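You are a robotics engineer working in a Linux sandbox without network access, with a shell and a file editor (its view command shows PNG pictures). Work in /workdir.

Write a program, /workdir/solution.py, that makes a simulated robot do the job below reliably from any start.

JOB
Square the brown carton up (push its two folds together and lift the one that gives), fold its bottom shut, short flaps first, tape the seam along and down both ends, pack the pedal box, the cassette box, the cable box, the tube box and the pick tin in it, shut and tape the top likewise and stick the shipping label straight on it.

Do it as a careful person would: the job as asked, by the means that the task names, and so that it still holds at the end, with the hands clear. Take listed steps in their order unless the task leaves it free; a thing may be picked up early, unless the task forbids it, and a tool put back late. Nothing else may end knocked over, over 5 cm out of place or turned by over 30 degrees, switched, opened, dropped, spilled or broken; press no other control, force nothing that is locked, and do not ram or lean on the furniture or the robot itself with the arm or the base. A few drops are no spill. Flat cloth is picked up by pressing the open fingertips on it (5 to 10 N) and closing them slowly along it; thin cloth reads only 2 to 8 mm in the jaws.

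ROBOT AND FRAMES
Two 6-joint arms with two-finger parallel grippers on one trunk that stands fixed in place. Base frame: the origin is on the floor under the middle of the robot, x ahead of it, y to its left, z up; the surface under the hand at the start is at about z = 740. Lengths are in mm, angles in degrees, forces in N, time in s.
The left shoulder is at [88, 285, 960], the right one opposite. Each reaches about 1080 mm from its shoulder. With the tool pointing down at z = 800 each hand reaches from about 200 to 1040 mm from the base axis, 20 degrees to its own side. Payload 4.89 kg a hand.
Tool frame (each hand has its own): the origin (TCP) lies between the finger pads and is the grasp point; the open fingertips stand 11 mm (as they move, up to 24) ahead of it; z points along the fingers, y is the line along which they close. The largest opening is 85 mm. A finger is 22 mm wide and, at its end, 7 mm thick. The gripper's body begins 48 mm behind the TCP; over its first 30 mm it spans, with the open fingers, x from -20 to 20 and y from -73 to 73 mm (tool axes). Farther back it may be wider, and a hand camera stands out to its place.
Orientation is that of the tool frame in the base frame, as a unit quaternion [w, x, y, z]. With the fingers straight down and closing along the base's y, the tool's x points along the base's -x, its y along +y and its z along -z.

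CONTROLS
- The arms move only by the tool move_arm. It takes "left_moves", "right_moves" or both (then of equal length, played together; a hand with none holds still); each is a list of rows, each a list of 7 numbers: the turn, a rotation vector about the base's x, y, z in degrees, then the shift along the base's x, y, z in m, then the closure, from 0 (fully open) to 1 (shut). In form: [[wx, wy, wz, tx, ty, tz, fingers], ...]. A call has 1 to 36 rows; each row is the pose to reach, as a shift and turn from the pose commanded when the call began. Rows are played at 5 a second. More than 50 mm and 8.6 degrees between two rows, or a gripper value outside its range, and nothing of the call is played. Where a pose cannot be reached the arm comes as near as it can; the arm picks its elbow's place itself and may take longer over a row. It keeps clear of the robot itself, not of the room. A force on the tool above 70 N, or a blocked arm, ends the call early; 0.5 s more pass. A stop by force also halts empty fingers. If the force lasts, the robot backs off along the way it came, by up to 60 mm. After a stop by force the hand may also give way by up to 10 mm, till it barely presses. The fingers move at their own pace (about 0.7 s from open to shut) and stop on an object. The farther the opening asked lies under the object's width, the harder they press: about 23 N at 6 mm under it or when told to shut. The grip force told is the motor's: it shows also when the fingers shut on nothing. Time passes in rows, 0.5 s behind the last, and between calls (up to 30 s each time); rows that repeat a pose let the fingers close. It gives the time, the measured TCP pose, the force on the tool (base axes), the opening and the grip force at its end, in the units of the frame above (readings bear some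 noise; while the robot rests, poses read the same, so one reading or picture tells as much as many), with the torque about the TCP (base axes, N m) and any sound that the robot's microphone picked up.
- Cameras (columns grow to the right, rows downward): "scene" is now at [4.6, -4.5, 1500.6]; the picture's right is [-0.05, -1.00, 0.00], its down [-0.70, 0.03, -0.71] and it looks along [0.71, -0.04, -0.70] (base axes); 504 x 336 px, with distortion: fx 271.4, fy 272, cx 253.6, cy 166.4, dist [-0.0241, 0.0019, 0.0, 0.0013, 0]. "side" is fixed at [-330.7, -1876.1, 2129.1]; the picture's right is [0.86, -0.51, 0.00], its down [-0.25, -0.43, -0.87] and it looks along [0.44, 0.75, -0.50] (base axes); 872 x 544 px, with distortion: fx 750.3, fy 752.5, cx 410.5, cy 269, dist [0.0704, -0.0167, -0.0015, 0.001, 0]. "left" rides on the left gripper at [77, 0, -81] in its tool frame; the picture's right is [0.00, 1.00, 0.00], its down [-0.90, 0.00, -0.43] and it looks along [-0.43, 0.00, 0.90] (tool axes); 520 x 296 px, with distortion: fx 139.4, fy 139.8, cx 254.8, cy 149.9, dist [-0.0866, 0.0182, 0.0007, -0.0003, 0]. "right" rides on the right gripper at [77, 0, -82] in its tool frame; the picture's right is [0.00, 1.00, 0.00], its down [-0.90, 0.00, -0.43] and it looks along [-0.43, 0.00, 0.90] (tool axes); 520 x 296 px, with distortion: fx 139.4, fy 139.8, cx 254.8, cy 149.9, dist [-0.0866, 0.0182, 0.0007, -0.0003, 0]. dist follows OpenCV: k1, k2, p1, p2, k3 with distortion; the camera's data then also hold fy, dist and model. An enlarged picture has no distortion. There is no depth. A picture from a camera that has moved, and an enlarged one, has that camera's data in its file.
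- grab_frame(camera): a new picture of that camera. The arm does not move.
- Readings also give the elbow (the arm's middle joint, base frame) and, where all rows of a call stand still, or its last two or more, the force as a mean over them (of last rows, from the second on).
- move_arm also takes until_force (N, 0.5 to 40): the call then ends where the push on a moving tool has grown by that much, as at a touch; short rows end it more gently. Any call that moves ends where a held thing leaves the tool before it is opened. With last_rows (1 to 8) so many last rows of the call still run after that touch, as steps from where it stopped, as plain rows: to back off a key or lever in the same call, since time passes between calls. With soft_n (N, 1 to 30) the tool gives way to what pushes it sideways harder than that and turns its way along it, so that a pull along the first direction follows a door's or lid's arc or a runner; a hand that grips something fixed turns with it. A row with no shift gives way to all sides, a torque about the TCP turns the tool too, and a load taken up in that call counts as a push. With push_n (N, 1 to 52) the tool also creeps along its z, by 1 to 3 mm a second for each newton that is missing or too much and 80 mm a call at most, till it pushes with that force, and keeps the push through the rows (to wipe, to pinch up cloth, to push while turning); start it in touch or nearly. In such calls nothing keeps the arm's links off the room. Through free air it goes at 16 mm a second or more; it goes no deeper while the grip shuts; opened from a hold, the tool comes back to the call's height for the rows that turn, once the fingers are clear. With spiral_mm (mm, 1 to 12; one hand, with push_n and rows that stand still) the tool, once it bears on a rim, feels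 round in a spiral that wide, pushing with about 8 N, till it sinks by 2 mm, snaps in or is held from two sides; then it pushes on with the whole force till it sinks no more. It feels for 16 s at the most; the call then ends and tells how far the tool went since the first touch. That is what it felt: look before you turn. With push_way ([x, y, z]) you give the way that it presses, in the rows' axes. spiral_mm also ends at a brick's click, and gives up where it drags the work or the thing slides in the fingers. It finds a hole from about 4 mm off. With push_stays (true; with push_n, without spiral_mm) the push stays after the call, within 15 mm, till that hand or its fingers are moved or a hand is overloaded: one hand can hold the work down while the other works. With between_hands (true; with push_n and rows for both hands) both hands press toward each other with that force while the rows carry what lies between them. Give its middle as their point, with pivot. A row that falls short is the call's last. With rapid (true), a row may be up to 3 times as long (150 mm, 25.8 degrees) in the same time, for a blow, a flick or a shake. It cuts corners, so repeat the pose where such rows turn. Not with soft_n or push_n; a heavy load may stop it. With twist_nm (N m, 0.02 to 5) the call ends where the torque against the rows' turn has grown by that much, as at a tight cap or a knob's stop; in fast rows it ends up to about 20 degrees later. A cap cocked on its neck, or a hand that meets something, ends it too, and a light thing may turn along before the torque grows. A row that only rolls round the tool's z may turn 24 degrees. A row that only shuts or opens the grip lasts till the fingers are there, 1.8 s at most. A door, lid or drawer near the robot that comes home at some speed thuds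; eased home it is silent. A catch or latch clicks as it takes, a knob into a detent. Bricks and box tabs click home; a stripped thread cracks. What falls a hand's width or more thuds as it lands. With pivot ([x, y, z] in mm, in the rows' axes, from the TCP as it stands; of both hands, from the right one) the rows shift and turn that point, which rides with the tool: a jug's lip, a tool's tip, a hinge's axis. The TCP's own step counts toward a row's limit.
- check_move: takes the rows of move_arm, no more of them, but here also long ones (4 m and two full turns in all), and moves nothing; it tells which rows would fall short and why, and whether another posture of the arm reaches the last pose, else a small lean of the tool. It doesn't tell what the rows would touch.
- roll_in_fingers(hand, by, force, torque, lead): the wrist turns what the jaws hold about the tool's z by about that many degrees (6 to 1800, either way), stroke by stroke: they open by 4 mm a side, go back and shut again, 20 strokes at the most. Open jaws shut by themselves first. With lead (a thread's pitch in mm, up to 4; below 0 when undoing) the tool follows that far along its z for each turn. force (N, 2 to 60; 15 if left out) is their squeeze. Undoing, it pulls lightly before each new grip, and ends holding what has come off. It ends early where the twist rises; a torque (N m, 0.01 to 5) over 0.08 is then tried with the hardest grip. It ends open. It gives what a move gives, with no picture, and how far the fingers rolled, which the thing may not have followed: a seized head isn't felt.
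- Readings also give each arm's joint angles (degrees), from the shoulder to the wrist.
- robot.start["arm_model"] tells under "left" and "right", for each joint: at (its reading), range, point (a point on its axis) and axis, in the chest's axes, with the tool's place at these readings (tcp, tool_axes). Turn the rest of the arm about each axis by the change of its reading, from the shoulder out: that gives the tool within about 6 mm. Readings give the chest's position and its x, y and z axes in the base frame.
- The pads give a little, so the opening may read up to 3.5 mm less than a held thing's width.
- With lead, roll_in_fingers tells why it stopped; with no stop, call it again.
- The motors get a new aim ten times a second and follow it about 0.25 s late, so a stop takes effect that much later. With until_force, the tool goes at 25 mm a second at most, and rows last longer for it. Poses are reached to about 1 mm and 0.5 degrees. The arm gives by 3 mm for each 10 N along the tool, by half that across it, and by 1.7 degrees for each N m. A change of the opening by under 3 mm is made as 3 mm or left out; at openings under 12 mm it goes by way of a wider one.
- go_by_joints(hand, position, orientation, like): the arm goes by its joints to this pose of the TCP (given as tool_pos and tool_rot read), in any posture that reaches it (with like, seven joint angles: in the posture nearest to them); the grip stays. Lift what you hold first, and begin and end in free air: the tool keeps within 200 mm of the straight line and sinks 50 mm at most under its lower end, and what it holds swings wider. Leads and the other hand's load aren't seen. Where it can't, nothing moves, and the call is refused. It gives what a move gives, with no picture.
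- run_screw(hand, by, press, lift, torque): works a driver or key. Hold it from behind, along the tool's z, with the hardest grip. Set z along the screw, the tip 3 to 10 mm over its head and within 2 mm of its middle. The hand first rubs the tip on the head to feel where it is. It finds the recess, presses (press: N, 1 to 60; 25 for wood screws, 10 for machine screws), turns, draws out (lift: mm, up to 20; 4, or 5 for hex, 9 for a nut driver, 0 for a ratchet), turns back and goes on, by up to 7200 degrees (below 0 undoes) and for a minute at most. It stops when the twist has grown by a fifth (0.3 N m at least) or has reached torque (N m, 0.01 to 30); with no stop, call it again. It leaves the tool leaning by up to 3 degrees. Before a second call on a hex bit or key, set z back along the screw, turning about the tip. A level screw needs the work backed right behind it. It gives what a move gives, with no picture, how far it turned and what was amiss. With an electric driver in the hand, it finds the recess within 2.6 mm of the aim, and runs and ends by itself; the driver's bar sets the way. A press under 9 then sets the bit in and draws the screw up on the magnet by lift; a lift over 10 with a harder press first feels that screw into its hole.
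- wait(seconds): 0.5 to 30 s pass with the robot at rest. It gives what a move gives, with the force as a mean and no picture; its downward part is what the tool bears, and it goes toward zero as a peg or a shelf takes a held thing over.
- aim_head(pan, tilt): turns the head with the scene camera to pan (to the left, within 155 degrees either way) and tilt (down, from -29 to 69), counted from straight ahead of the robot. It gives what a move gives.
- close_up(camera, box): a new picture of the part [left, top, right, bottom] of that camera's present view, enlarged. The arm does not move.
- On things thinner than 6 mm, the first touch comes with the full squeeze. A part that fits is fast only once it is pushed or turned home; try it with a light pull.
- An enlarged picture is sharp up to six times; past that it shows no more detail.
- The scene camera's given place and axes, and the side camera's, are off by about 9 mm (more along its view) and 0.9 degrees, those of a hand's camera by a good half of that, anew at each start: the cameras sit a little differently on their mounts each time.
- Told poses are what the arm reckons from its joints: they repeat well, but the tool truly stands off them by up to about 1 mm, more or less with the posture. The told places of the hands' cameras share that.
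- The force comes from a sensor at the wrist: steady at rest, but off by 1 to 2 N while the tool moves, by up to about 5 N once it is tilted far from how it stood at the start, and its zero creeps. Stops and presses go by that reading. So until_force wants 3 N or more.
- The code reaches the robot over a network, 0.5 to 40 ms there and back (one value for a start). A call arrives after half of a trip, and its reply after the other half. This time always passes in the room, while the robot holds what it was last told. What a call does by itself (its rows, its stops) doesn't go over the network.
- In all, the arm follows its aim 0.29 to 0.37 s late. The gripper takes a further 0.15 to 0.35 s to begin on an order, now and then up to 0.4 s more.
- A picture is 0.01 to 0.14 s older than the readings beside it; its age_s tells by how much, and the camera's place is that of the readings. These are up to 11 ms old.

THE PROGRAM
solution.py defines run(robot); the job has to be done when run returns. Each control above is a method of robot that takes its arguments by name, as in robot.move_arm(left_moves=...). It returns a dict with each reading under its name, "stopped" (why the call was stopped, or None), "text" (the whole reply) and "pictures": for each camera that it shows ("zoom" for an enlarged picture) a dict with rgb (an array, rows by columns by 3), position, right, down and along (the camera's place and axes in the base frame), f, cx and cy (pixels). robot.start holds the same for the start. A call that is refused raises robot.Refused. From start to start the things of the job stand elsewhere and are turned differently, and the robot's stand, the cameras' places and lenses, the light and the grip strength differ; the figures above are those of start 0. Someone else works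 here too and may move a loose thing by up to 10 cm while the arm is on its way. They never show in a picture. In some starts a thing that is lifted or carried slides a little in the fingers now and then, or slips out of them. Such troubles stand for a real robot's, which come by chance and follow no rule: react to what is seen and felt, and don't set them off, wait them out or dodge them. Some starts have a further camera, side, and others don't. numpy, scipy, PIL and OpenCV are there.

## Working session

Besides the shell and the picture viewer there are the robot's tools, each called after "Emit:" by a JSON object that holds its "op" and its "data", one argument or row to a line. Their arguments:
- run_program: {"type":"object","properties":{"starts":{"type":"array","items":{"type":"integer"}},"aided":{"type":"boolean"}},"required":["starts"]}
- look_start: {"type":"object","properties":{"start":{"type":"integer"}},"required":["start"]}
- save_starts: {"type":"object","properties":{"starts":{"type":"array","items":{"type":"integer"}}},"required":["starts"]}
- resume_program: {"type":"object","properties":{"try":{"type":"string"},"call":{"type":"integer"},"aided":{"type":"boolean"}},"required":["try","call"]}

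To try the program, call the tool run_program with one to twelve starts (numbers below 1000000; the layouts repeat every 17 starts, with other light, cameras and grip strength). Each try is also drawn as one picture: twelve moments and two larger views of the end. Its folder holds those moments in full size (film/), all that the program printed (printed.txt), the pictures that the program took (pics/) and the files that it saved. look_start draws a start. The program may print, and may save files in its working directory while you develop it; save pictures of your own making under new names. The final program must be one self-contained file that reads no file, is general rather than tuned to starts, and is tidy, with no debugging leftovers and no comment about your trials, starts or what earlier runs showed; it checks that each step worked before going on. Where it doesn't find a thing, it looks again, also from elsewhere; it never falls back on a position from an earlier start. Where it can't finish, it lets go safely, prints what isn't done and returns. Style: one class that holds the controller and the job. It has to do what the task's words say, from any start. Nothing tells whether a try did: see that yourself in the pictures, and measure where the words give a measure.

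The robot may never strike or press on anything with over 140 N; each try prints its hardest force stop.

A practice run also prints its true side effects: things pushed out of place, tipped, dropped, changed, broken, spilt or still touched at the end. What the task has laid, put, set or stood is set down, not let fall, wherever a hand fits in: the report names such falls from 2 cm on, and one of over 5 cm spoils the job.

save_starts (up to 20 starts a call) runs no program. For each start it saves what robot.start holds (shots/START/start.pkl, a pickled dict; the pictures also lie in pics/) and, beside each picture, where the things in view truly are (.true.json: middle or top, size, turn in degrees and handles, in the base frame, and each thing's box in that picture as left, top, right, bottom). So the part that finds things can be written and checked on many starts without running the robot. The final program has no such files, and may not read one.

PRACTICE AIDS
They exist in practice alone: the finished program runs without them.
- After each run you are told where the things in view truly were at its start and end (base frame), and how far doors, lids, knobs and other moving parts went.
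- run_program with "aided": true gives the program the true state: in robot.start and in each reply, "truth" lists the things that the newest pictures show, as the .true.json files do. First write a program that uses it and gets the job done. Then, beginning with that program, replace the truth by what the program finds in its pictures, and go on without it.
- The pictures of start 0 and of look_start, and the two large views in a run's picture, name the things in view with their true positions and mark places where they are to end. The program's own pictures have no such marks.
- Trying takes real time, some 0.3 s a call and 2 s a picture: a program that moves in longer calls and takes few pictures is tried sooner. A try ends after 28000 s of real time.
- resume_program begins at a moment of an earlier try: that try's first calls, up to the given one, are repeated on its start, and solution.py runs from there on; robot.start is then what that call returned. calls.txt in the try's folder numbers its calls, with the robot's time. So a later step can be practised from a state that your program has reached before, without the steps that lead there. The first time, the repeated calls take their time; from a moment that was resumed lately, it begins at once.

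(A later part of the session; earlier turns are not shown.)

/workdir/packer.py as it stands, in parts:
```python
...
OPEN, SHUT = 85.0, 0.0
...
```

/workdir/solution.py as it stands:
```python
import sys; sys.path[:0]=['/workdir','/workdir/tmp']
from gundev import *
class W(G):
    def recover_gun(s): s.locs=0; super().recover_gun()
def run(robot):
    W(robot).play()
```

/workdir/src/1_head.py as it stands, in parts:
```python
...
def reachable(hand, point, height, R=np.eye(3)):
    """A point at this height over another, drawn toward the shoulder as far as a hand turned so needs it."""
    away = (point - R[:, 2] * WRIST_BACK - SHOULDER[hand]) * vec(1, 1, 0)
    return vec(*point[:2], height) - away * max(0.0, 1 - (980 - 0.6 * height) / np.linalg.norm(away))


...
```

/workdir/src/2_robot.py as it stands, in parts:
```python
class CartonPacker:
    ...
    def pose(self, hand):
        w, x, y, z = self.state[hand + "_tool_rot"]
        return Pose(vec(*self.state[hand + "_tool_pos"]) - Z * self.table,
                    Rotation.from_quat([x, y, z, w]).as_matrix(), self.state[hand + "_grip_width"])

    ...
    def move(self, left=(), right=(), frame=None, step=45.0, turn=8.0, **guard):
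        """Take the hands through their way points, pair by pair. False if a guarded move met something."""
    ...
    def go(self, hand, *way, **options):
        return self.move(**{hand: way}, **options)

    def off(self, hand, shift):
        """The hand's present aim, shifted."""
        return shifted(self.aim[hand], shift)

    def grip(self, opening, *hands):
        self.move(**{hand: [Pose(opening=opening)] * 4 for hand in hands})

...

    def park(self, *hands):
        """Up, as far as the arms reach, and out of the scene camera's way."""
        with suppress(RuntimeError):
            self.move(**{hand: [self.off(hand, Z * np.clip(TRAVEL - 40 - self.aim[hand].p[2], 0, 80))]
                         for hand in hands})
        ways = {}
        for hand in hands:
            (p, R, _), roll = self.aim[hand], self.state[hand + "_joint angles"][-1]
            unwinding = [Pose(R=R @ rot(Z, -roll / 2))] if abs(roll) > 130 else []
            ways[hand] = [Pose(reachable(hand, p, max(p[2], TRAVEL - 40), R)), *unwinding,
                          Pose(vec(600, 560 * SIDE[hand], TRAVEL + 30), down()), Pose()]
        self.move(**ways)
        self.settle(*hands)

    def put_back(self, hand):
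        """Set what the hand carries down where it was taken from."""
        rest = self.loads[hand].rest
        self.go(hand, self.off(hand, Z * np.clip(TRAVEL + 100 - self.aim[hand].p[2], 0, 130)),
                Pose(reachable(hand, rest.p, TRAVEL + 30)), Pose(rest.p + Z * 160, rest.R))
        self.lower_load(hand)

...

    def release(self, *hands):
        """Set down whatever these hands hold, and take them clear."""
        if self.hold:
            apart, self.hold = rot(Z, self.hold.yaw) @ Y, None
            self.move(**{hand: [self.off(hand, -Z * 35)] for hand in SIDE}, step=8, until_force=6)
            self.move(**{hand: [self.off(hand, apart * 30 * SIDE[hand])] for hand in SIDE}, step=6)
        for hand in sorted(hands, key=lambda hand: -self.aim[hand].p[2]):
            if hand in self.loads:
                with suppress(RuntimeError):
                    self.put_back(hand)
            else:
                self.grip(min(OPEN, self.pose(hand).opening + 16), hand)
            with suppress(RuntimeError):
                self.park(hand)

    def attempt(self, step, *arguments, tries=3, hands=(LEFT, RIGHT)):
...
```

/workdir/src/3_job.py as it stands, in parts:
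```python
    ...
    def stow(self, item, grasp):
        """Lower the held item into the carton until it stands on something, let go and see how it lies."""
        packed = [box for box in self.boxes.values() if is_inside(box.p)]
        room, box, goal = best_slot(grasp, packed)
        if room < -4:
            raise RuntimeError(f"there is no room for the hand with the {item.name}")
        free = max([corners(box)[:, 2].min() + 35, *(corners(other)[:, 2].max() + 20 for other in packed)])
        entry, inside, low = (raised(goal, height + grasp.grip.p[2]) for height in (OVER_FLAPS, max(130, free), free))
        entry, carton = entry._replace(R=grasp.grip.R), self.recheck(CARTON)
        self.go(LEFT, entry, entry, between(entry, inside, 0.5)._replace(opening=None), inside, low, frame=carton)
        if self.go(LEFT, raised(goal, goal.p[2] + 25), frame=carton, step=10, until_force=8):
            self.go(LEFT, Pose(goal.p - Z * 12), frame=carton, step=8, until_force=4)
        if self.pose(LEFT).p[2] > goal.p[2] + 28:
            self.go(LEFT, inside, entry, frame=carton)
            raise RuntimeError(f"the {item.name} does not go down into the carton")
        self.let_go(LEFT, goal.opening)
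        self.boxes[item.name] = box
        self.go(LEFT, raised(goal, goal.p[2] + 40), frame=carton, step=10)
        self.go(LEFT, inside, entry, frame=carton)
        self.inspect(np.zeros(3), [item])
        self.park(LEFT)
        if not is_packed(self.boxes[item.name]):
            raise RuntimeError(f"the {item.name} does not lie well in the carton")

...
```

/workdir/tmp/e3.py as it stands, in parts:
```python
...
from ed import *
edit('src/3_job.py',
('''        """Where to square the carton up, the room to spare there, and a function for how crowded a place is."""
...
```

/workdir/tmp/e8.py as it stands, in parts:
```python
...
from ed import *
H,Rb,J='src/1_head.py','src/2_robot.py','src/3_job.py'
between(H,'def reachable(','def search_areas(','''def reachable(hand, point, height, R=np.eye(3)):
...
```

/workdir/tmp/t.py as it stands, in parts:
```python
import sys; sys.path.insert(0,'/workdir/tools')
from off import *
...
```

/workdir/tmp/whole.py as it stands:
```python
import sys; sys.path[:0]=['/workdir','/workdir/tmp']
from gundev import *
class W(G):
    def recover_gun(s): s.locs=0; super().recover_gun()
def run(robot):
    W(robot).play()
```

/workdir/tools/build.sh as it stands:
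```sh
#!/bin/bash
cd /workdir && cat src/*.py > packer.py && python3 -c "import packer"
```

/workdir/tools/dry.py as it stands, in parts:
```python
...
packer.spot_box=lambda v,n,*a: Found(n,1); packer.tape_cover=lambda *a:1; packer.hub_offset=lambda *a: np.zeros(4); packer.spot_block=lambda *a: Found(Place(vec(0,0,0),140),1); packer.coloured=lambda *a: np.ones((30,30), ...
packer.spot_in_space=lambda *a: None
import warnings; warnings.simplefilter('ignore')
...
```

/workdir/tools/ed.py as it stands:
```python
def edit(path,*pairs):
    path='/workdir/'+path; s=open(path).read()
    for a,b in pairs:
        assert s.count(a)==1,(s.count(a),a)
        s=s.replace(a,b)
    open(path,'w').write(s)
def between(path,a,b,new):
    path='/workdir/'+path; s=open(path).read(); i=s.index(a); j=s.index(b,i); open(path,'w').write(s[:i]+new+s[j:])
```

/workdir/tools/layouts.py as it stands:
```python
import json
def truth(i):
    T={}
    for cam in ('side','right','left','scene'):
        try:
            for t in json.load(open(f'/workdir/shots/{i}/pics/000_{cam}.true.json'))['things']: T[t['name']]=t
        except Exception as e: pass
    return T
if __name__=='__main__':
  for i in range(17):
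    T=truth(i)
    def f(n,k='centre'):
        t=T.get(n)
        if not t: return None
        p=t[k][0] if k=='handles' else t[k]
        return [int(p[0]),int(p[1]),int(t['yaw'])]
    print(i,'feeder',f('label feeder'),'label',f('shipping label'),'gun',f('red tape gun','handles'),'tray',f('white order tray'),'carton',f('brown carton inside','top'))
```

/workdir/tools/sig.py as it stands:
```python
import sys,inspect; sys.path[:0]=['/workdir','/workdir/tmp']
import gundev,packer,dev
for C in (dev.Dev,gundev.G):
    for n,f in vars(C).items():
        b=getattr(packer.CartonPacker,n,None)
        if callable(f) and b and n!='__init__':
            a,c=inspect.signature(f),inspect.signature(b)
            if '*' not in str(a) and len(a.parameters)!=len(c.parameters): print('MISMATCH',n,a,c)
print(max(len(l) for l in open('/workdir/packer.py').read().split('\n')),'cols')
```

```bash
cd /workdir && cat > tmp/e.py <<'EOF'
import sys; sys.path.insert(0,'/workdir/tools')
from ed import *
edit('src/3_job.py',('entry, entry, between(entry, inside, 0.5)._replace(opening=None), inside, low, frame=carton)','entry, entry, inside, low, frame=carton)'))
edit('src/2_robot.py',
('''    def park(self, *hands):
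        """Up, as far as the arms reach, and out of the scene camera's way."""
        with suppress(RuntimeError):
            self.move(**{hand: [self.off(hand, Z * np.clip(TRAVEL - 40 - self.aim[hand].p[2], 0, 80))]
                         for hand in hands})
        ways = {}
''','''    def rise(self, height, most, *hands):
        """Straight up toward a height, as far as the arms reach."""
        with suppress(OutOfReach):
            self.move(**{hand: [self.off(hand, Z * np.clip(height - self.aim[hand].p[2], 0, most))] for hand in hands})

    def park(self, *hands):
        """Take hands up and out of the scene camera's way."""
        self.rise(TRAVEL - 40, 80, *hands)
        ways = {}
'''),
('''        self.go(hand, self.off(hand, Z * np.clip(TRAVEL + 100 - self.aim[hand].p[2], 0, 130)),
                Pose(reachable(hand, rest.p, TRAVEL + 30)), Pose(rest.p + Z * 160, rest.R))
''','''        self.rise(TRAVEL + 100, 130, hand)
        self.go(hand, Pose(reachable(hand, rest.p, TRAVEL + 30)), Pose(rest.p + Z * 160, rest.R))
'''))
EOF
sed -n 1,5p src/2_robot.py; cat src/3_job.py | sed -n 1,330p
```

```text
class CartonPacker:
    """The controller of both arms, and the job. Whatever goes wrong is raised as a RuntimeError."""


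    # --------------------------------------------------------------------------- squaring it up

    def plan_squaring(self):
        """Where to square the carton up, and two functions of a place: its room to spare, and how crowded it is."""
        room, tall_room, edge = self.map_table()
        rim = outline(FLAT_HALF_WIDTH, FLAT_HALF_LENGTH, 20)

        def spare(place):
            return min(room(at(place, rim)).min(), room(at(place, ENDS * BESIDE_FOLD)).min() - 19)

        def cost(state):
            place = Place(vec(*state[:2], 0), state[2])
            folds, walls = at(place, ENDS * FLAT_HALF_LENGTH), at(place, ENDS * HALF_LENGTH - X * 30)
            return (2 * cramped(spare(place), 14) + cramped(tall_room(folds), 75) + cramped(tall_room(walls), 90)
                    + 5 * cramped(folds[:, 0], edge + 70) + 5 * cramped(state[0], edge + 95)
                    + np.sum(((state - vec(705, 0, 0)) / vec(7, 9, 2)) ** 2))

        def crowding(place):
            return 20 * cramped(room(at(place, rim)), 12) + cramped(place.p[0], edge + 100)

        x, y, yaw = min(product(range(660, 781, 10), range(-100, 101, 5), range(-20, 21, 5)), key=cost)
        return Place(vec(x, y, 0), yaw), spare, crowding

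    def plan_standing(self):
        """Choose where the erected carton is turned over, and where it is worked on."""
        room, tall_room, edge = self.map_table()

        def cost(middle, hands, needed, give):
            return (cramped(room(middle), 155) + cramped(tall_room(middle + hands), needed)
                    + cramped(middle[0], edge + 100) + np.sum(((middle - (705, -15, 0)) / (4, give, 1)) ** 2))

        walls = np.vstack([ENDS @ rot(Z, yaw).T * HALF_LENGTH for yaw in (0, 25, WORK_YAW)])
        spots = [vec(x, y, 0) for x, y in product(range(670, 716, 5), range(-50, 71, 5))]
        self.turning_spot = min(spots, key=lambda spot: cost(spot, outline(65, 160, 30), 45, 12))
        self.work_spot = Place(min((spot for spot in spots if spot[1] <= 10),
                                   key=lambda spot: cost(spot, walls, 80, 3)), WORK_YAW)

    def slide_flat_carton(self, goal, spare, crowding):
        """Slide and turn the flat carton under two fingertips, stroke by stroke."""
        def on_top(place, hand, height):
            point = at(Place(place.p, place.yaw - skew), (0, 105 * SIDE[hand], height))
            return touching(point, -Z, rot(X, -15 * SIDE[hand]) @ down())

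        for _ in range(8):
            start = self.find(FLAT)
            has_room = spare(start) > min(3, spare(goal) - 6)
            if has_room and distance(start, goal) < 13 and abs(wrap(start.yaw - goal.yaw)) < 5:
                return
            stroke = sliding_route(start, goal, crowding)[:8]
            skew = (stroke[-1].yaw + start.yaw) / 2
            self.move(**{hand: [Pose(reachable(hand, on_top(start, hand, 0).p, 220), opening=SHUT),
                                on_top(start, hand, 45), Pose()] for hand in SIDE})
            if same_place(self.recheck(FLAT), start):
                unloaded = {hand: self.force(hand) for hand in SIDE}
                self.move(**{hand: [on_top(start, hand, 10), Pose()] for hand in SIDE}, step=12)
                heights = {hand: 10 - self.bear(hand, -Z, 7, unloaded[hand], 2.5, 6) for hand in SIDE}
                self.move(**{hand: [on_top(place, hand, heights[hand]) for place in stroke] for hand in SIDE}, step=15)
                self.places[FLAT] = stroke[-1]
            self.park(LEFT, RIGHT)
        raise RuntimeError("the flat carton does not slide into place")

    def push_folds(self, flat, firmness):
        """Push the folds together until the right one rises, and follow it up."""
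        if not self.move([on_fold(LEFT, BESIDE_FOLD, 7)], [on_fold(RIGHT, BESIDE_FOLD, 7)], flat, 20, until_force=7):
            raise RuntimeError("the fingers do not get down beside the folds")
        self.move([on_fold(LEFT, y, 4) for y in (BESIDE_FOLD, FLAT_HALF_LENGTH - 2)],
                  [on_fold(RIGHT, y, 7) for y in (BESIDE_FOLD, FLAT_HALF_LENGTH - 2)], flat, step=4)
        left, right = [], []
        for angle, squeeze in ((8, 4 + firmness), (16, 8 + firmness), (26, 4), (35, 2), (45, 1.5), (55, 1), (65, 0),
                               (75, 0), (90, 0)):
            y, lean = FLAT_HALF_LENGTH - 74 * (1 - cos(angle)) - squeeze, np.interp(angle, (45, 85), (15, 40))
            left.append(on_fold(LEFT, y, 4 + 14 * (sin(lean) - sin(15)), lean))
            right.append(on_fold(RIGHT, y, 2 + 148 * sin(angle), np.interp(angle, (35, 90), (15, 60))))
        if not self.move(left, right, flat, step=10, until_force=32):
            raise RuntimeError("the folds do not give")

    def take_by_end_walls(self, flat):
        """Change to a hold on both end walls without letting the carton fold up again."""
        self.hold = Hold(*flat.p[:2], flat.yaw, LYING, LOW_PITCH, 115)
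        outward = rot(Z, flat.yaw) @ Y
        self.go(LEFT, self.off(LEFT, outward * 15 + Z * 40), step=20)
        near, *nearer = (on_end_wall(LEFT, LYING, LOW_PITCH, gap) for gap in (136, 124, 115))
        self.go(LEFT, shifted(near, Z * 10)._replace(opening=SHUT), *nearer, frame=flat, step=20)
        middle, high = vec(0, -116, LYING), Z * 60
        first, upright = on_fold(RIGHT, 0, 0, 60), on_end_wall(RIGHT, LYING, 0, 0)
        corner = rot(Y, LOW_PITCH) @ X * 42
        way = [touching(middle + high, Y, between(first, upright, share).R) for share in np.linspace(0, 1, 13)]
        way += [touching(middle + high + (corner - high) * share, Y, rot(Y, LOW_PITCH * share) @ upright.R)
                for share in np.linspace(0, 1, 9)[1:]]
        way += [touching(middle + corner * (1 - share), Y, rot(Y, LOW_PITCH) @ upright.R, OPEN * share)
                for share in np.linspace(0, 1, 7)[1:]]
        self.go(RIGHT, *way, frame=flat, step=8, turn=8.5)
        self.carry(gap=110)

    def open_carton(self, firmness):
        """From the flat carton to a square one that lies on its side between the hands."""
        goal, spare, crowding = self.plan_squaring()
        if spare(goal) < 8 and not self.gun_home:
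            self.turn_gun(lambda place: shifted(place, -Y * 28))
            goal, spare, crowding = self.plan_squaring()
        self.plan_standing()
        self.slide_flat_carton(goal, spare, crowding)
        flat = self.approach(FLAT, lambda place: self.move(frame=place, **{
            hand: [on_fold(hand, BESIDE_FOLD, z) for z in (150, 60, 60)] for hand in SIDE}), LEFT, RIGHT)
        if distance(flat, goal) > 20:
            raise RuntimeError("the flat carton has been moved")
        self.push_folds(flat, next(firmness))
        self.take_by_end_walls(flat)
        lying = shifted(flat, Z * LYING)
        size = (2 * FLAT_HALF_WIDTH, 2 * HALF_LENGTH, 2 * HALF_WIDTH)
        found = spot_box(self.look(SCENE, lying.p, 560), lying, size, 12, 3)
        if found.fit < 0.35 or self.squeeze() < 2:
            self.carry(gap=170, step=8)
            raise RuntimeError("the carton did not open")

    def overfold(self, angle):
        """Shear the held carton past square, so that its creases spring back to square."""
        shears = np.linspace(0, angle, 9)
        self.move(step=12, **{hand: [self.off(hand, vec(sin(shear) * across, (cos(shear) - 1) * 110 * SIDE[hand], 0))
                                     for shear in (*shears[1:], *shears[-2::-1])]
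                              for hand, across in ((LEFT, 70), (RIGHT, -150))})

    def square_up(self):
        """From the flat carton to a square one that stands bottom up."""
        self.attempt(self.open_carton, iter((0, 2, 3, 1)), tries=4)
        self.tip_over(157)
        self.overfold(52)
        self.set_down(BOTTOM_UP)
        self.level, self.height = BOTTOM_UP, BOTTOM_UP + HINGE + 2
        self.bring_to_work()

    # ------------------------------------------------------------- the carton between the hands

    def carry(self, step=20, **changes):
        """Move the hands as one pair on the carton's end walls."""
        start, self.hold = self.hold, self.hold._replace(**changes)
        turn = abs(self.hold.yaw - start.yaw) + abs(self.hold.pitch - start.pitch)
        holds = [Hold(*hold) for hold in np.linspace(start, self.hold, int(turn / 7.5) + 2)[1:]]
        self.move(**{hand: [holding(hand, hold) for hold in holds] for hand in SIDE}, step=step)

    def squeeze(self):
        """The force with which the hands press the carton between them."""
        return (self.force(LEFT) - self.force(RIGHT)) @ rot(Z, self.hold.yaw) @ Y / 2

    def flank(self, pitch):
        """Bring the hands beside the standing carton's end walls."""
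        def beside(place, up):
            return Hold(*place.p[:2], place.yaw, self.level + up, pitch, 140)

        self.find(CARTON)
        place = self.approach(CARTON, lambda seen: self.move(
            **{hand: [holding(hand, beside(seen, 130))] for hand in SIDE}), LEFT, RIGHT)
        self.hold = beside(place, 130)
        self.carry(level=self.level, step=40)

    def seize(self, pitch):
        """With the hands beside the end walls: pitch them and take hold."""
        self.carry(pitch=pitch)
        idle = self.squeeze()
        self.carry(gap=110)
        if self.squeeze() - idle < 3:
            raise RuntimeError("the carton is not between the hands")

    def set_down(self, level):
        self.carry(level=level + 8)
        self.carry(level=level, step=4)
        self.carry(gap=128, step=6)

    def tip_over(self, level):
        """Turn the held carton by a quarter in the air, its near side upward."""
        self.carry(level=level)
        self.carry(x=self.turning_spot[0], y=self.turning_spot[1], yaw=0, pitch=LOW_PITCH + 90)

    def bring_to_work(self):
        """With the hands beside the standing carton: set it on the work spot."""
        level = self.hold.level
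        self.seize(-10)
        self.carry(level=level + 6)
        self.carry(x=self.work_spot.p[0], y=self.work_spot.p[1], yaw=self.work_spot.yaw)
        self.set_down(level)
        self.carry(level=level + 50, gap=145)
        self.places[CARTON], self.hold = self.work_spot, None
        self.park(LEFT, RIGHT)
        self.find(CARTON)

    def on_work_spot(self, place):
        return distance(place, self.work_spot) < 24 and abs(place.yaw - self.work_spot.yaw) < 8

    def centre_carton(self):
        """Find the standing carton, and fetch it back if it has been moved off the work spot."""
        if not self.on_work_spot(self.find(CARTON)):
            self.flank(-10)
            self.bring_to_work()

    def approach_carton(self, hover, *hands):
        self.centre_carton()
        place = self.approach(CARTON, hover, *hands)
        if not self.on_work_spot(place):
            raise RuntimeError("the carton has been moved")
        return place

    def turn_upright(self):
        """Two quarter turns, from bottom up to bottom down."""
        def take_hold():
            self.flank(LOW_PITCH)
            self.seize(LOW_PITCH)

        self.attempt(take_hold)
        self.tip_over(157)
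        self.set_down(LYING)
        self.seize(LOW_PITCH)
        self.tip_over(110)
        self.set_down(UPRIGHT + 2)
        self.level, self.height = UPRIGHT, UPRIGHT + HINGE + 2
        self.bring_to_work()

    # ---------------------------------------------------------------------------------- the flaps

    def fold_short_flaps(self):
        """Crease both short flaps, then hold them shut: the right hand lies across one, the left presses the other."""
        hinge = self.level + HINGE

        def creasing(hand, angle, back=0.0, up=0.0):
            side, lean = SIDE[hand], 40 if hand == LEFT else np.interp(angle, (0, 60), (0, 10))
            return rolling_on_flap(vec(0, (110 + back) * side, hinge + up), Y * side, angle, 54,
                                   rot(X, -lean * side) @ down(-90 * side), 40, angle / 45)

        def across(angle, lean, up=0.0):
            point, _ = on_flap(vec(-33, -110, hinge), -Y, angle, 63)
            return tips_at(point + vec(0, -2 * cos(angle), up), rot(X, lean) @ down(), OPEN, (0, -46))

        def pressing(angle, back=0.0, up=0.0):
            return rolling_on_flap(vec(6, 110 + back, hinge + up), Y, angle, 60, rot(X, -55) @ down(-90), SHUT,
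                                   angle / 30)

        def hover(place):
            self.move([Pose(vec(0, 190, hinge + 130), rot(X, -40) @ down(-90), 40)],
                      [Pose(vec(0, -150, hinge + 120), down(90), 40)], place)

        carton = self.approach_carton(hover, LEFT, RIGHT)
        self.move(frame=carton, **{hand: [creasing(hand, 0, 22), creasing(hand, 0, 10)] for hand in SIDE})
        self.move(frame=carton, step=15, **{hand: [creasing(hand, angle) for angle in range(0, 101, 10)]
                                            for hand in SIDE})
        self.move(frame=carton, step=30, **{hand: [*(creasing(hand, angle) for angle in (80, 60, 40)),
                                                   creasing(hand, 30, 10, 25)] for hand in SIDE})
        carton = self.recheck(CARTON)
        self.move([pressing(35, 10, 35), pressing(35)], [across(35, 0, 35), across(35, 0)], carton, step=30)
        angles = range(40, 91, 10)
        self.move([pressing(angle) for angle in (*angles, 99)],
                  [*(across(angle, min(14, 0.7 * (angle - 35))) for angle in (*angles, 94)),
                   *(across(94 + 3 * share, 14 - 14 * share) for share in (0.25, 0.5, 0.75, 1))], carton, step=15)

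    def fold_long_flaps(self, splayed):
        """Fold the far long flap with the left hand, then the near one with the right, which ends on both."""
        hinge = self.level + HINGE + CARD

        def on_far(angle, y=42.0, back=0.0):
            point, inward = on_flap(vec(74, y, hinge), X, angle, np.interp(angle, (0, 30), (68, 62)))
            return touching(point + X * back + inward * angle / 30, inward, rot(Y, 25) @ rot(X, -30) @ down(-90))

        def on_near(angle, back=0.0, up=0.0):
            point, _ = on_flap(vec(-74, -30, hinge), -X, angle, np.interp(angle, (0, 60), (65, 56)))
            return tips_at(point + vec(18 - back, 0, up), rot(X, 25) @ down(90), 36, (11, 0))

        carton = self.places[CARTON]
        along = rot(Z, carton.yaw) @ Y
        self.go(LEFT, self.off(LEFT, Z * 35 + along * 45), self.off(LEFT, Z * 40 + along * 90),
                placed(carton, on_far(0, 160, 30)))
        carton = self.recheck(CARTON)
        self.go(LEFT, on_far(0, back=25), on_far(0, back=5), frame=carton)
        angles = (0, 5, 10, 15, *range(20, 91, 10))
        if not self.move([placed(carton, on_far(angle)) for angle in angles],
                         [self.off(RIGHT, -Z * np.interp(angle, (0, 40), (0, 6))) for angle in angles],
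                         step=15, until_force=14):
            raise RuntimeError("the far long flap jams")
        self.move([self.off(LEFT, -Z * 7)], [self.off(RIGHT, Z * 100), placed(carton, on_near(-splayed, 12, 50)),
                                             placed(carton, on_near(-splayed, 12))])
        if not self.go(RIGHT, *(on_near(angle) for angle in (*range(-splayed, 91, 10), 94)),
                       frame=carton, step=15, until_force=15):
            raise RuntimeError("the near long flap jams")

    def shut(self, splayed):
        """Fold the upper flaps shut, the short ones first; the left hand is left holding them."""
        self.height = self.level + HINGE + 2
        self.fold_short_flaps()
        self.fold_long_flaps(splayed)
        carton, self.height = self.places[CARTON], self.level + LID
        axes = rot(Z, carton.yaw)
        self.go(LEFT, self.off(LEFT, axes @ vec(0, 10, 25)), placed(carton, on_seam(self.height, 17)), step=20)
        unloaded = self.force(LEFT)
        self.go(LEFT, on_seam(self.height, -3), frame=carton, step=10)
        self.go(RIGHT, self.off(RIGHT, axes @ vec(0, -15, 30)), self.off(RIGHT, axes @ vec(-150, -40, 70)),
                Pose(vec(600, -420, TRAVEL), down(90)))
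        self.hold_seam(unloaded)

    def hold_seam(self, unloaded):
        """Make the left hand's touch on the long flaps a firm one, and see that they are down under it."""
        self.bear(LEFT, -Z, 15, unloaded, 2.0, 7)
        pressed, seen = self.force(LEFT)[2] - unloaded[2], self.glance(CARTON)
        if not seen or pressed < 9 or self.pose(LEFT).p[2] > on_seam(self.height, 5).p[2]:
            raise RuntimeError("the flaps are not shut")
        self.places[CARTON] = seen

    def splay_near_flap(self):
        """Bend the near long flap outward, out of the packing hand's way, while the far one is held."""
        def astride(hand, angle=0.0, up=0.0, opening=30.0):
            side, swing = SIDE[hand], rot(Y, SIDE[hand] * angle)
            hinge = vec(74 * side, 35 * side, UPRIGHT + HINGE + CARD)
            return Pose(hinge + swing @ vec(2 * side, 0, 69 + up), swing @ down(-90 * side), opening)

        carton = self.approach_carton(lambda seen: self.move(
            frame=seen, **{hand: [astride(hand, up=90), astride(hand, up=55)] for hand in SIDE}), LEFT, RIGHT)
        if not self.move([astride(LEFT)], [astride(RIGHT)], carton, step=20, until_force=8):
            raise RuntimeError("the fingers do not get astride the long flaps")
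        self.grip(SHUT, LEFT, RIGHT)
        self.go(RIGHT, *(astride(RIGHT, angle, 0, SHUT) for angle in (*np.linspace(0, 75, 11), 66, 56, 47, SPLAY)),
                frame=carton)
        self.grip(30, RIGHT)
        self.go(RIGHT, astride(RIGHT, SPLAY, 65), frame=carton)
        self.grip(30, LEFT)
        self.go(LEFT, astride(LEFT, up=65), frame=carton)
        self.park(LEFT, RIGHT)

    # ------------------------------------------------------------------------------------- taping

    def approach_gun(self, hover):
        place = self.approach(GUN, hover, RIGHT)
        self.gun_home = self.gun_home or place
        return place
```

```bash
cd /workdir && cat > tmp/e.py <<'EOF'
import sys; sys.path.insert(0,'/workdir/tools')
from ed import *
edit('src/3_job.py',('entry, entry, between(entry, inside, 0.5)._replace(opening=None), inside, low, frame=carton)','entry, entry, inside, low, frame=carton)'))
edit('src/2_robot.py',
('''    def release(self, *hands):
''','''    def withdraw(self, hand):
        with suppress(RuntimeError):
            if hand in self.loads:
                self.put_back(hand)
        with suppress(RuntimeError):
            self.park(hand)

    def release(self, *hands):
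'''),
('''            if hand in self.loads:
                with suppress(RuntimeError):
                    self.put_back(hand)
            else:
                self.grip(min(OPEN, self.pose(hand).opening + 16), hand)
            with suppress(RuntimeError):
                self.park(hand)
''','''            if hand not in self.loads:
                self.grip(min(OPEN, self.pose(hand).opening + 16), hand)
            self.withdraw(hand)
            if hand in self.loads:
                self.withdraw(hand)
'''))
EOF
python3 tmp/e.py && sh tools/build.sh && sed -n 330,540p src/3_job.py; sed -n 80,120p tools/dry.py
```

```text
        return place

    def grip_handle(self, grip):
        if not self.go(RIGHT, grip, step=15, until_force=12):
            raise RuntimeError("the fingers do not get round the tape gun's handle")
        self.grip(8, RIGHT)
        if not 12 < self.pose(RIGHT).opening < 28:
            raise RuntimeError("the tape gun's handle is not in the fingers")

    def turn_gun(self, goal_of):
        """Slide the tape gun round on the table, from where it is found to the place that follows from that."""
        def upright(place, up=0.0):
            return placed(place, Pose(vec(25, 0, 2 + up), down()))

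        place = self.approach_gun(lambda seen: self.go(
            RIGHT, upright(seen, 230)._replace(opening=45), upright(seen, 90), Pose()))
        self.grip_handle(upright(place))
        self.places[GUN] = goal_of(place)
        self.go(RIGHT, upright(self.places[GUN]), step=12, turn=4)
        self.grip(45, RIGHT)
        self.park(RIGHT)
        self.find(GUN)

    def tidy_gun(self):
        self.recover_gun()
        place = self.find(GUN)
        if distance(place, self.gun_home) > 15 or abs(wrap(place.yaw - self.gun_home.yaw)) > 6:
            self.turn_gun(lambda _: self.gun_home)

    def locate_gun(self):
        """Look at the fallen tape gun from several sides; gives how it lies."""
        carton, view = self.places[CARTON], self.look(SCENE, MIDDLE, 1300)
        glimpses = sorted((middle_of(view, patch, GUN_LEVEL) for patch in red_patches(view)),
                          key=lambda point: np.linalg.norm(point - self.gun_home.p))
        glimpses = [point for point in glimpses if point[0] < 1250 and point[1] < carton.p[1] + 170]
        for point in (*glimpses[:2], carton.p + vec(240, -60, 0), self.gun_home.p, carton.p + vec(-20, -130, 0)):
            views = [self.look(SCENE, point, 700)]
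            for x, y, yaw in ((30, -70, 0), (30, 70, 0), (0, 40, 90)):
                R = rot(Y, -np.interp(point[0], (750, 1000), (0, 18))) @ down(yaw)
                self.go(RIGHT, Pose(reachable(RIGHT, point + vec(x, y, 0), TRAVEL, R), R, OPEN), Pose())
                views.append(self.look(RIGHT, point, 760))
            found = spot_fallen_gun(views)
            if found and found.fit > 0.55 and found.place.p[1] < carton.p[1] + 200:
                return found.place
        raise RuntimeError("the tape gun is nowhere to be seen")

    def come_over(self, pose, height):
        """Take the right hand over everything, and down to some height over a pose."""
        self.go(RIGHT, pose._replace(p=reachable(RIGHT, pose.p, TRAVEL - 30, pose.R)), shifted(pose, Z * height),
                Pose())

    def press_on(self, point, force):
        pose = poking(point)
        self.come_over(pose, 40)
        unloaded = self.force(RIGHT)
        self.go(RIGHT, shifted(pose, -Z * 20), step=8, until_force=3)
        self.bear(RIGHT, -Z, force, unloaded, 2.0, 8)

    def topple_gun(self, gun):
        """Tip the tape gun over from its edge onto its plate, with a fingertip on its roll."""
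        across = -unit(gun.R[:, 2] * vec(1, 1, 0))
        self.press_on(gun.p + gun.R @ GUN_ROLL + across * 8 + Z * 53, 6)
        self.go(RIGHT, *(self.off(RIGHT, across * shift + Z * rise) for shift, rise in ((30, 0), (60, -14), (60, 80))),
                step=10)

    def drag_gun(self, gun):
        """Draw the tape gun past the carton and then toward its place, with a fingertip on its roll."""
        roll, carton = gun.p + gun.R @ GUN_ROLL, self.places[CARTON]
        past = carton.p + vec(215 * np.sign(roll[0] - carton.p[0]), -200, 0)
        way = ((past if roll[1] > past[1] + 60 else at(self.gun_home, GUN_ROLL)) - roll) * vec(1, 1, 0)
        self.press_on(roll + Z * 28, 12)
        self.go(RIGHT, self.off(RIGHT, unit(way) * min(150, np.linalg.norm(way))), step=10, until_force=14)
        self.go(RIGHT, self.off(RIGHT, Z * 60))

    def swing_gun(self, gun):
        """Lift the tape gun and lay it down upright where it belongs; False if the hand cannot get at it."""
        carton, label, height = self.places[CARTON], self.places[LABEL], self.level + HINGE + FLAP
        obstacles = [Box(carton.p + Z * height / 2, rot(Z, carton.yaw), (2 * HALF_WIDTH, 2 * HALF_LENGTH, height)),
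                     Box(label.p - Z * 37, rot(Z, label.yaw), FEEDER_SIZE),
                     Box(gun.p + gun.R @ GUN_ROLL, gun.R, (150, 106, 58))]
        for lean, facing in product((48, 24, 0, -24, -42), (0, 180)):
            way = swinging_way(gun, within_wrist_range(self.gun_home), lean, facing)
            grip = way[0]._replace(opening=45)
            if hand_gap(grip, obstacles) > 2 and self.in_reach(RIGHT, [shifted(grip, Z * 60), *way]):
                self.come_over(grip, 60)
                self.grip_handle(grip)
                self.go(RIGHT, *way, step=15, turn=6)
                self.grip(45, RIGHT)
                return self.go(RIGHT, self.off(RIGHT, Z * 100))
        return False

    def recover_gun(self):
        """If the tape gun has fallen, bring it back to where and how it lay."""
        for _ in range(8):
            if GUN not in self.fallen:
                return
            gun = self.locate_gun()
            place, ends = Place(vec(*gun.p[:2], GUN_LEVEL), heading_of(gun.R[:, 0])), [-X * 55, GUN_ROLLER]
            if gun.R[2, 2] > 0.98 and max(np.linalg.norm(at(place, ends) - at(self.gun_home, ends), axis=1)) < 150:
                self.places[GUN] = place
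                self.fallen.remove(GUN)
                self.park(RIGHT)
                self.tidy_gun()
            elif abs(gun.R[2, 1]) > 0.6:
                self.topple_gun(gun)
            elif not self.swing_gun(gun):
                self.drag_gun(gun)
            self.park(RIGHT)
        raise RuntimeError("the tape gun cannot be set right")

    def take_gun(self):
        """Grip the tape gun and bring it to the carton's far end."""
        def hover(place):
            over = placed(place, gun_grip())
            self.go(RIGHT, Pose(reachable(RIGHT, over.p, 250), down(90), 45), shifted(over, Z * 110), Pose())

        if wrist_slack(self.find(GUN)) < 12:
            self.turn_gun(within_wrist_range)
        grip = placed(self.approach_gun(hover), gun_grip())
        self.go(RIGHT, shifted(grip, Z * 60))
        self.grip_handle(grip)
        self.loads[RIGHT], self.first_hub = Load(GUN, grip._replace(opening=50)), self.look_at_hub()
        self.go(RIGHT, *(self.off(RIGHT, Z * up) for up in (12, 25, 40, 60)),
                *carrying_way(gun_grip(), self.places[GUN], self.places[CARTON]), Pose(), step=30, turn=7)

    def return_gun(self):
        grip, carton = self.check_grip_on_gun(), self.places[CARTON]
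        over = (placed(carton, with_roller_at(grip, y, self.height + 70, lean)) for y, lean in ((150, 35), (-140, -5)))
        self.go(RIGHT, *over, *carrying_way(grip, self.places[GUN], carton)[1::-1], turn=7)
        self.lower_load(RIGHT)

    def look_at_hub(self):
        hand = self.pose(RIGHT)
        return hub_offset(self.look(RIGHT, hand.p + hand.R @ vec(50, 0, 40), 380), hand)

    def check_grip_on_gun(self):
        """Look how the tape gun sits in the fingers by now; gives that grip."""
        slide = self.look_at_hub() - self.first_hub
        grip = gun_grip(slide * (np.hypot(slide[0], slide[2]) > 5 or abs(slide[3]) > 3))
        self.loads[RIGHT] = Load(GUN, placed(self.places[GUN], grip)._replace(opening=50))
        return grip

    def run_tape(self):
        """One strip: up the far end wall, along the seam and down the near end wall, where it is cut."""
        carton, top, grip = self.places[CARTON], self.height, self.check_grip_on_gun()
        along = rot(Z, carton.yaw) @ Y

        def roll(*way, **options):
            """Take the roller through points (along the seam, over the top, the handle's lean)."""
            poses = (with_roller_at(grip, y, top + z, lean) for y, z, lean in way)
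            return self.go(RIGHT, *poses, frame=carton, **options)

        if angle_between(grip, gun_grip()) > 15 or distance(grip, gun_grip()) > 35:
            raise RuntimeError("the tape gun has slid in the fingers")

        # The tape sticks where the roller presses, so each face is felt for first. Corners are passed clear.
        roll((-145, -53, -5), step=30)
        unloaded = self.force(RIGHT)
        roll((-124, -53, -5), step=6)
        carton = shifted(carton, along * (self.bear(RIGHT, along, 6.5, unloaded, 0.6, 12) - 2))
        roll((-122, -4, -5), step=10)
        roll((-127, 2, -5), (-126, 11, -5), (-118, 19, -5), (-105, 19, -5), (-105, 19, -5), step=6)
        unloaded = self.force(RIGHT)
        roll((-105, 12, -5), step=4)
        grip = shifted(grip, X * self.bear(RIGHT, -Z, 7, unloaded, 2.5, 12))
        if not roll((-20, 12, 0), step=10, until_force=8):
            self.go(RIGHT, self.off(RIGHT, Z * 15), step=10)
            roll((-20, 24, 0), (-20, 12, 0), step=10)

        # Now the tape holds the flaps, and the left hand makes way and keeps the carton from sliding.
        self.go(LEFT, self.off(LEFT, Z * 20 + along * 10), placed(carton, beside_seam(top, 22)))
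        idle = self.force(LEFT)
        self.go(LEFT, beside_seam(top, -8), frame=carton, step=6)
        self.bear(LEFT, -Z, 26, idle, 2.3, 8)
        roll((60, 10.5, 25), (104, 9, 42), step=12)
        roll((114, 12, 46), (124, 11, 52), (133, 6, 58), (133, -6, 58), step=6)
        unloaded = self.force(RIGHT)
        roll((124, -8, 58), step=6)
        carton = shifted(carton, -along * (self.bear(RIGHT, -along, 6.5, unloaded, 0.8, 12) - 2))
        roll((122, -51, 58), step=6)

        # Tilting the gun brings its blade onto the tape.
        roll((122, -51, 50), turn=3)
        self.heard = ""
        for lean in range(47, 28, -3):
            roll((122, -51, lean), turn=1.5)
            if "snap" in self.heard:
                break
        else:
            raise RuntimeError("the tape does not tear off")
        self.tape_cut = True
        roll((150, -48, lean + 3), step=10)
        self.go(LEFT, self.off(LEFT, vec(30, 60, 60)))
        self.park(LEFT)

    def is_taped(self):
        """Look at the seam and both end walls; the far one shows only to the right hand's camera."""
        carton, top = self.find(CARTON), self.height
        view = self.look(SCENE, carton.p + Z * top / 2, 480)
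        covers = [tape_cover(view, carton, (0, -105, top), (0, 105, top)),
                  tape_cover(view, carton, (0, HALF_LENGTH, top - 10), (0, HALF_LENGTH, top - 38))]
        self.go(RIGHT, Pose(at(carton, (-115, -288, top + 110)), rot(X, 25) @ down(), OPEN), Pose())
        view = self.look(RIGHT, at(carton, (0, -HALF_LENGTH, top - 25)), 300)
        covers.append(tape_cover(view, carton, (0, -HALF_LENGTH, top - 10), (0, -HALF_LENGTH, top - 38)))
        self.park(RIGHT)
        return min(covers) > 0.8

    def keep_flaps_down(self):
        """Put the left hand on the long flaps, unless it is still there from folding them."""
        if distance(self.aim[LEFT], placed(self.places[CARTON], on_seam(self.height, -6))) > 25:
            self.park(LEFT)
        return room_around(v,tall|tray,discs),room_around(v,tall,discs),[548,536,602,550,430,428,492,476,592,592,546,578,586,606,546,602,586][s.i]
def dry(i):
    o=io.StringIO()
    with contextlib.redirect_stdout(o):
        d=Dry(i)
        try:
            for name,step in d.steps(): step()
        except Exception: print(traceback.format_exc()[-400:])
        print(i,'turn',d.turning_spot[:2],'work',d.work_spot.p[:2],'t',round(d.robot.t),'|','; '.join(f'{k[0]} {k[1]} {v}' for k,v in d.robot.bad.items()))
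    return o.getvalue()
if __name__=='__main__':
    from multiprocessing import Pool
    for o in Pool(2).map(dry,eval(sys.argv[1])): print(o,end='')
```

```bash
cd /workdir && sed -i 's/^packer.spot_in_space=lambda \*a: None/packer.spot_in_space=lambda *a: None; packer.box_nearby=lambda v,b: b; packer.without_tools=lambda v,p: v/' tools/dry.py && time python3 tools/dry.py "range(17)" 2>&1 | cut -c1-420
```

```text
0 turn [705.  -5.] work [705. -15.] t 570 | turn_upright/set_down r gun 7
1 turn [705. -15.] work [705. -15.] t 609 | turn_upright/set_down r gun 8
2 turn [705.  15.] work [705. -10.] t 554 | turn_upright/set_down r gun 0; bring_to_work/seize r gun 8
3 turn [705. -15.] work [705. -15.] t 611 | turn_upright/set_down r gun 8
4 turn [705. -15.] work [705. -15.] t 602 | 
5 turn [705. -15.] work [705. -15.] t 554 | 
6 turn [705. -15.] work [705. -15.] t 609 | open_carton/push_folds r gun 4; turn_upright/set_down r gun 8
7 turn [705. -30.] work [705. -15.] t 618 | open_carton/push_folds l tube box 7; lay_strip/take_gun r g_feeder -11
8 turn [705. -15.] work [705. -15.] t 618 | 
9 turn [700.  55.] work [690.  10.] t 557 | lay_strip/take_gun r g_feeder -1; run_tape/roll armgap 29; lay_strip/return_gun r g_feeder -1; turn_upright/set_down r gun -1; bring_to_work/seize r gun 5; bring_to_work/set_down r gun 4; turn_upright/bring_to_work r gun 8
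10 turn [705.  20.] work [700.  -5.] t 608 | turn_upright/set_down r gun 8
11 turn [705. -15.] work [705. -15.] t 607 | open_carton/push_folds l pedal box 8
12 turn [705. -10.] work [705. -15.] t 612 | turn_upright/set_down r gun 8
13 turn [705. -15.] work [705. -15.] t 607 | lay_strip/take_gun r g_feeder -7
14 turn [705.  25.] work [695.   0.] t 636 | turn_upright/set_down r gun 8
15 turn [705. -15.] work [705. -15.] t 571 | turn_upright/set_down r gun 2
16 turn [705. -15.] work [705. -15.] t 565 | lay_strip/take_gun r g_feeder 2
real	1m56.443s
user	3m31.598s
sys	0m0.378s
```

```bash
cd /workdir; python3 tools/sig.py; cp tmp/whole.py solution.py
```

```text
120 cols
```

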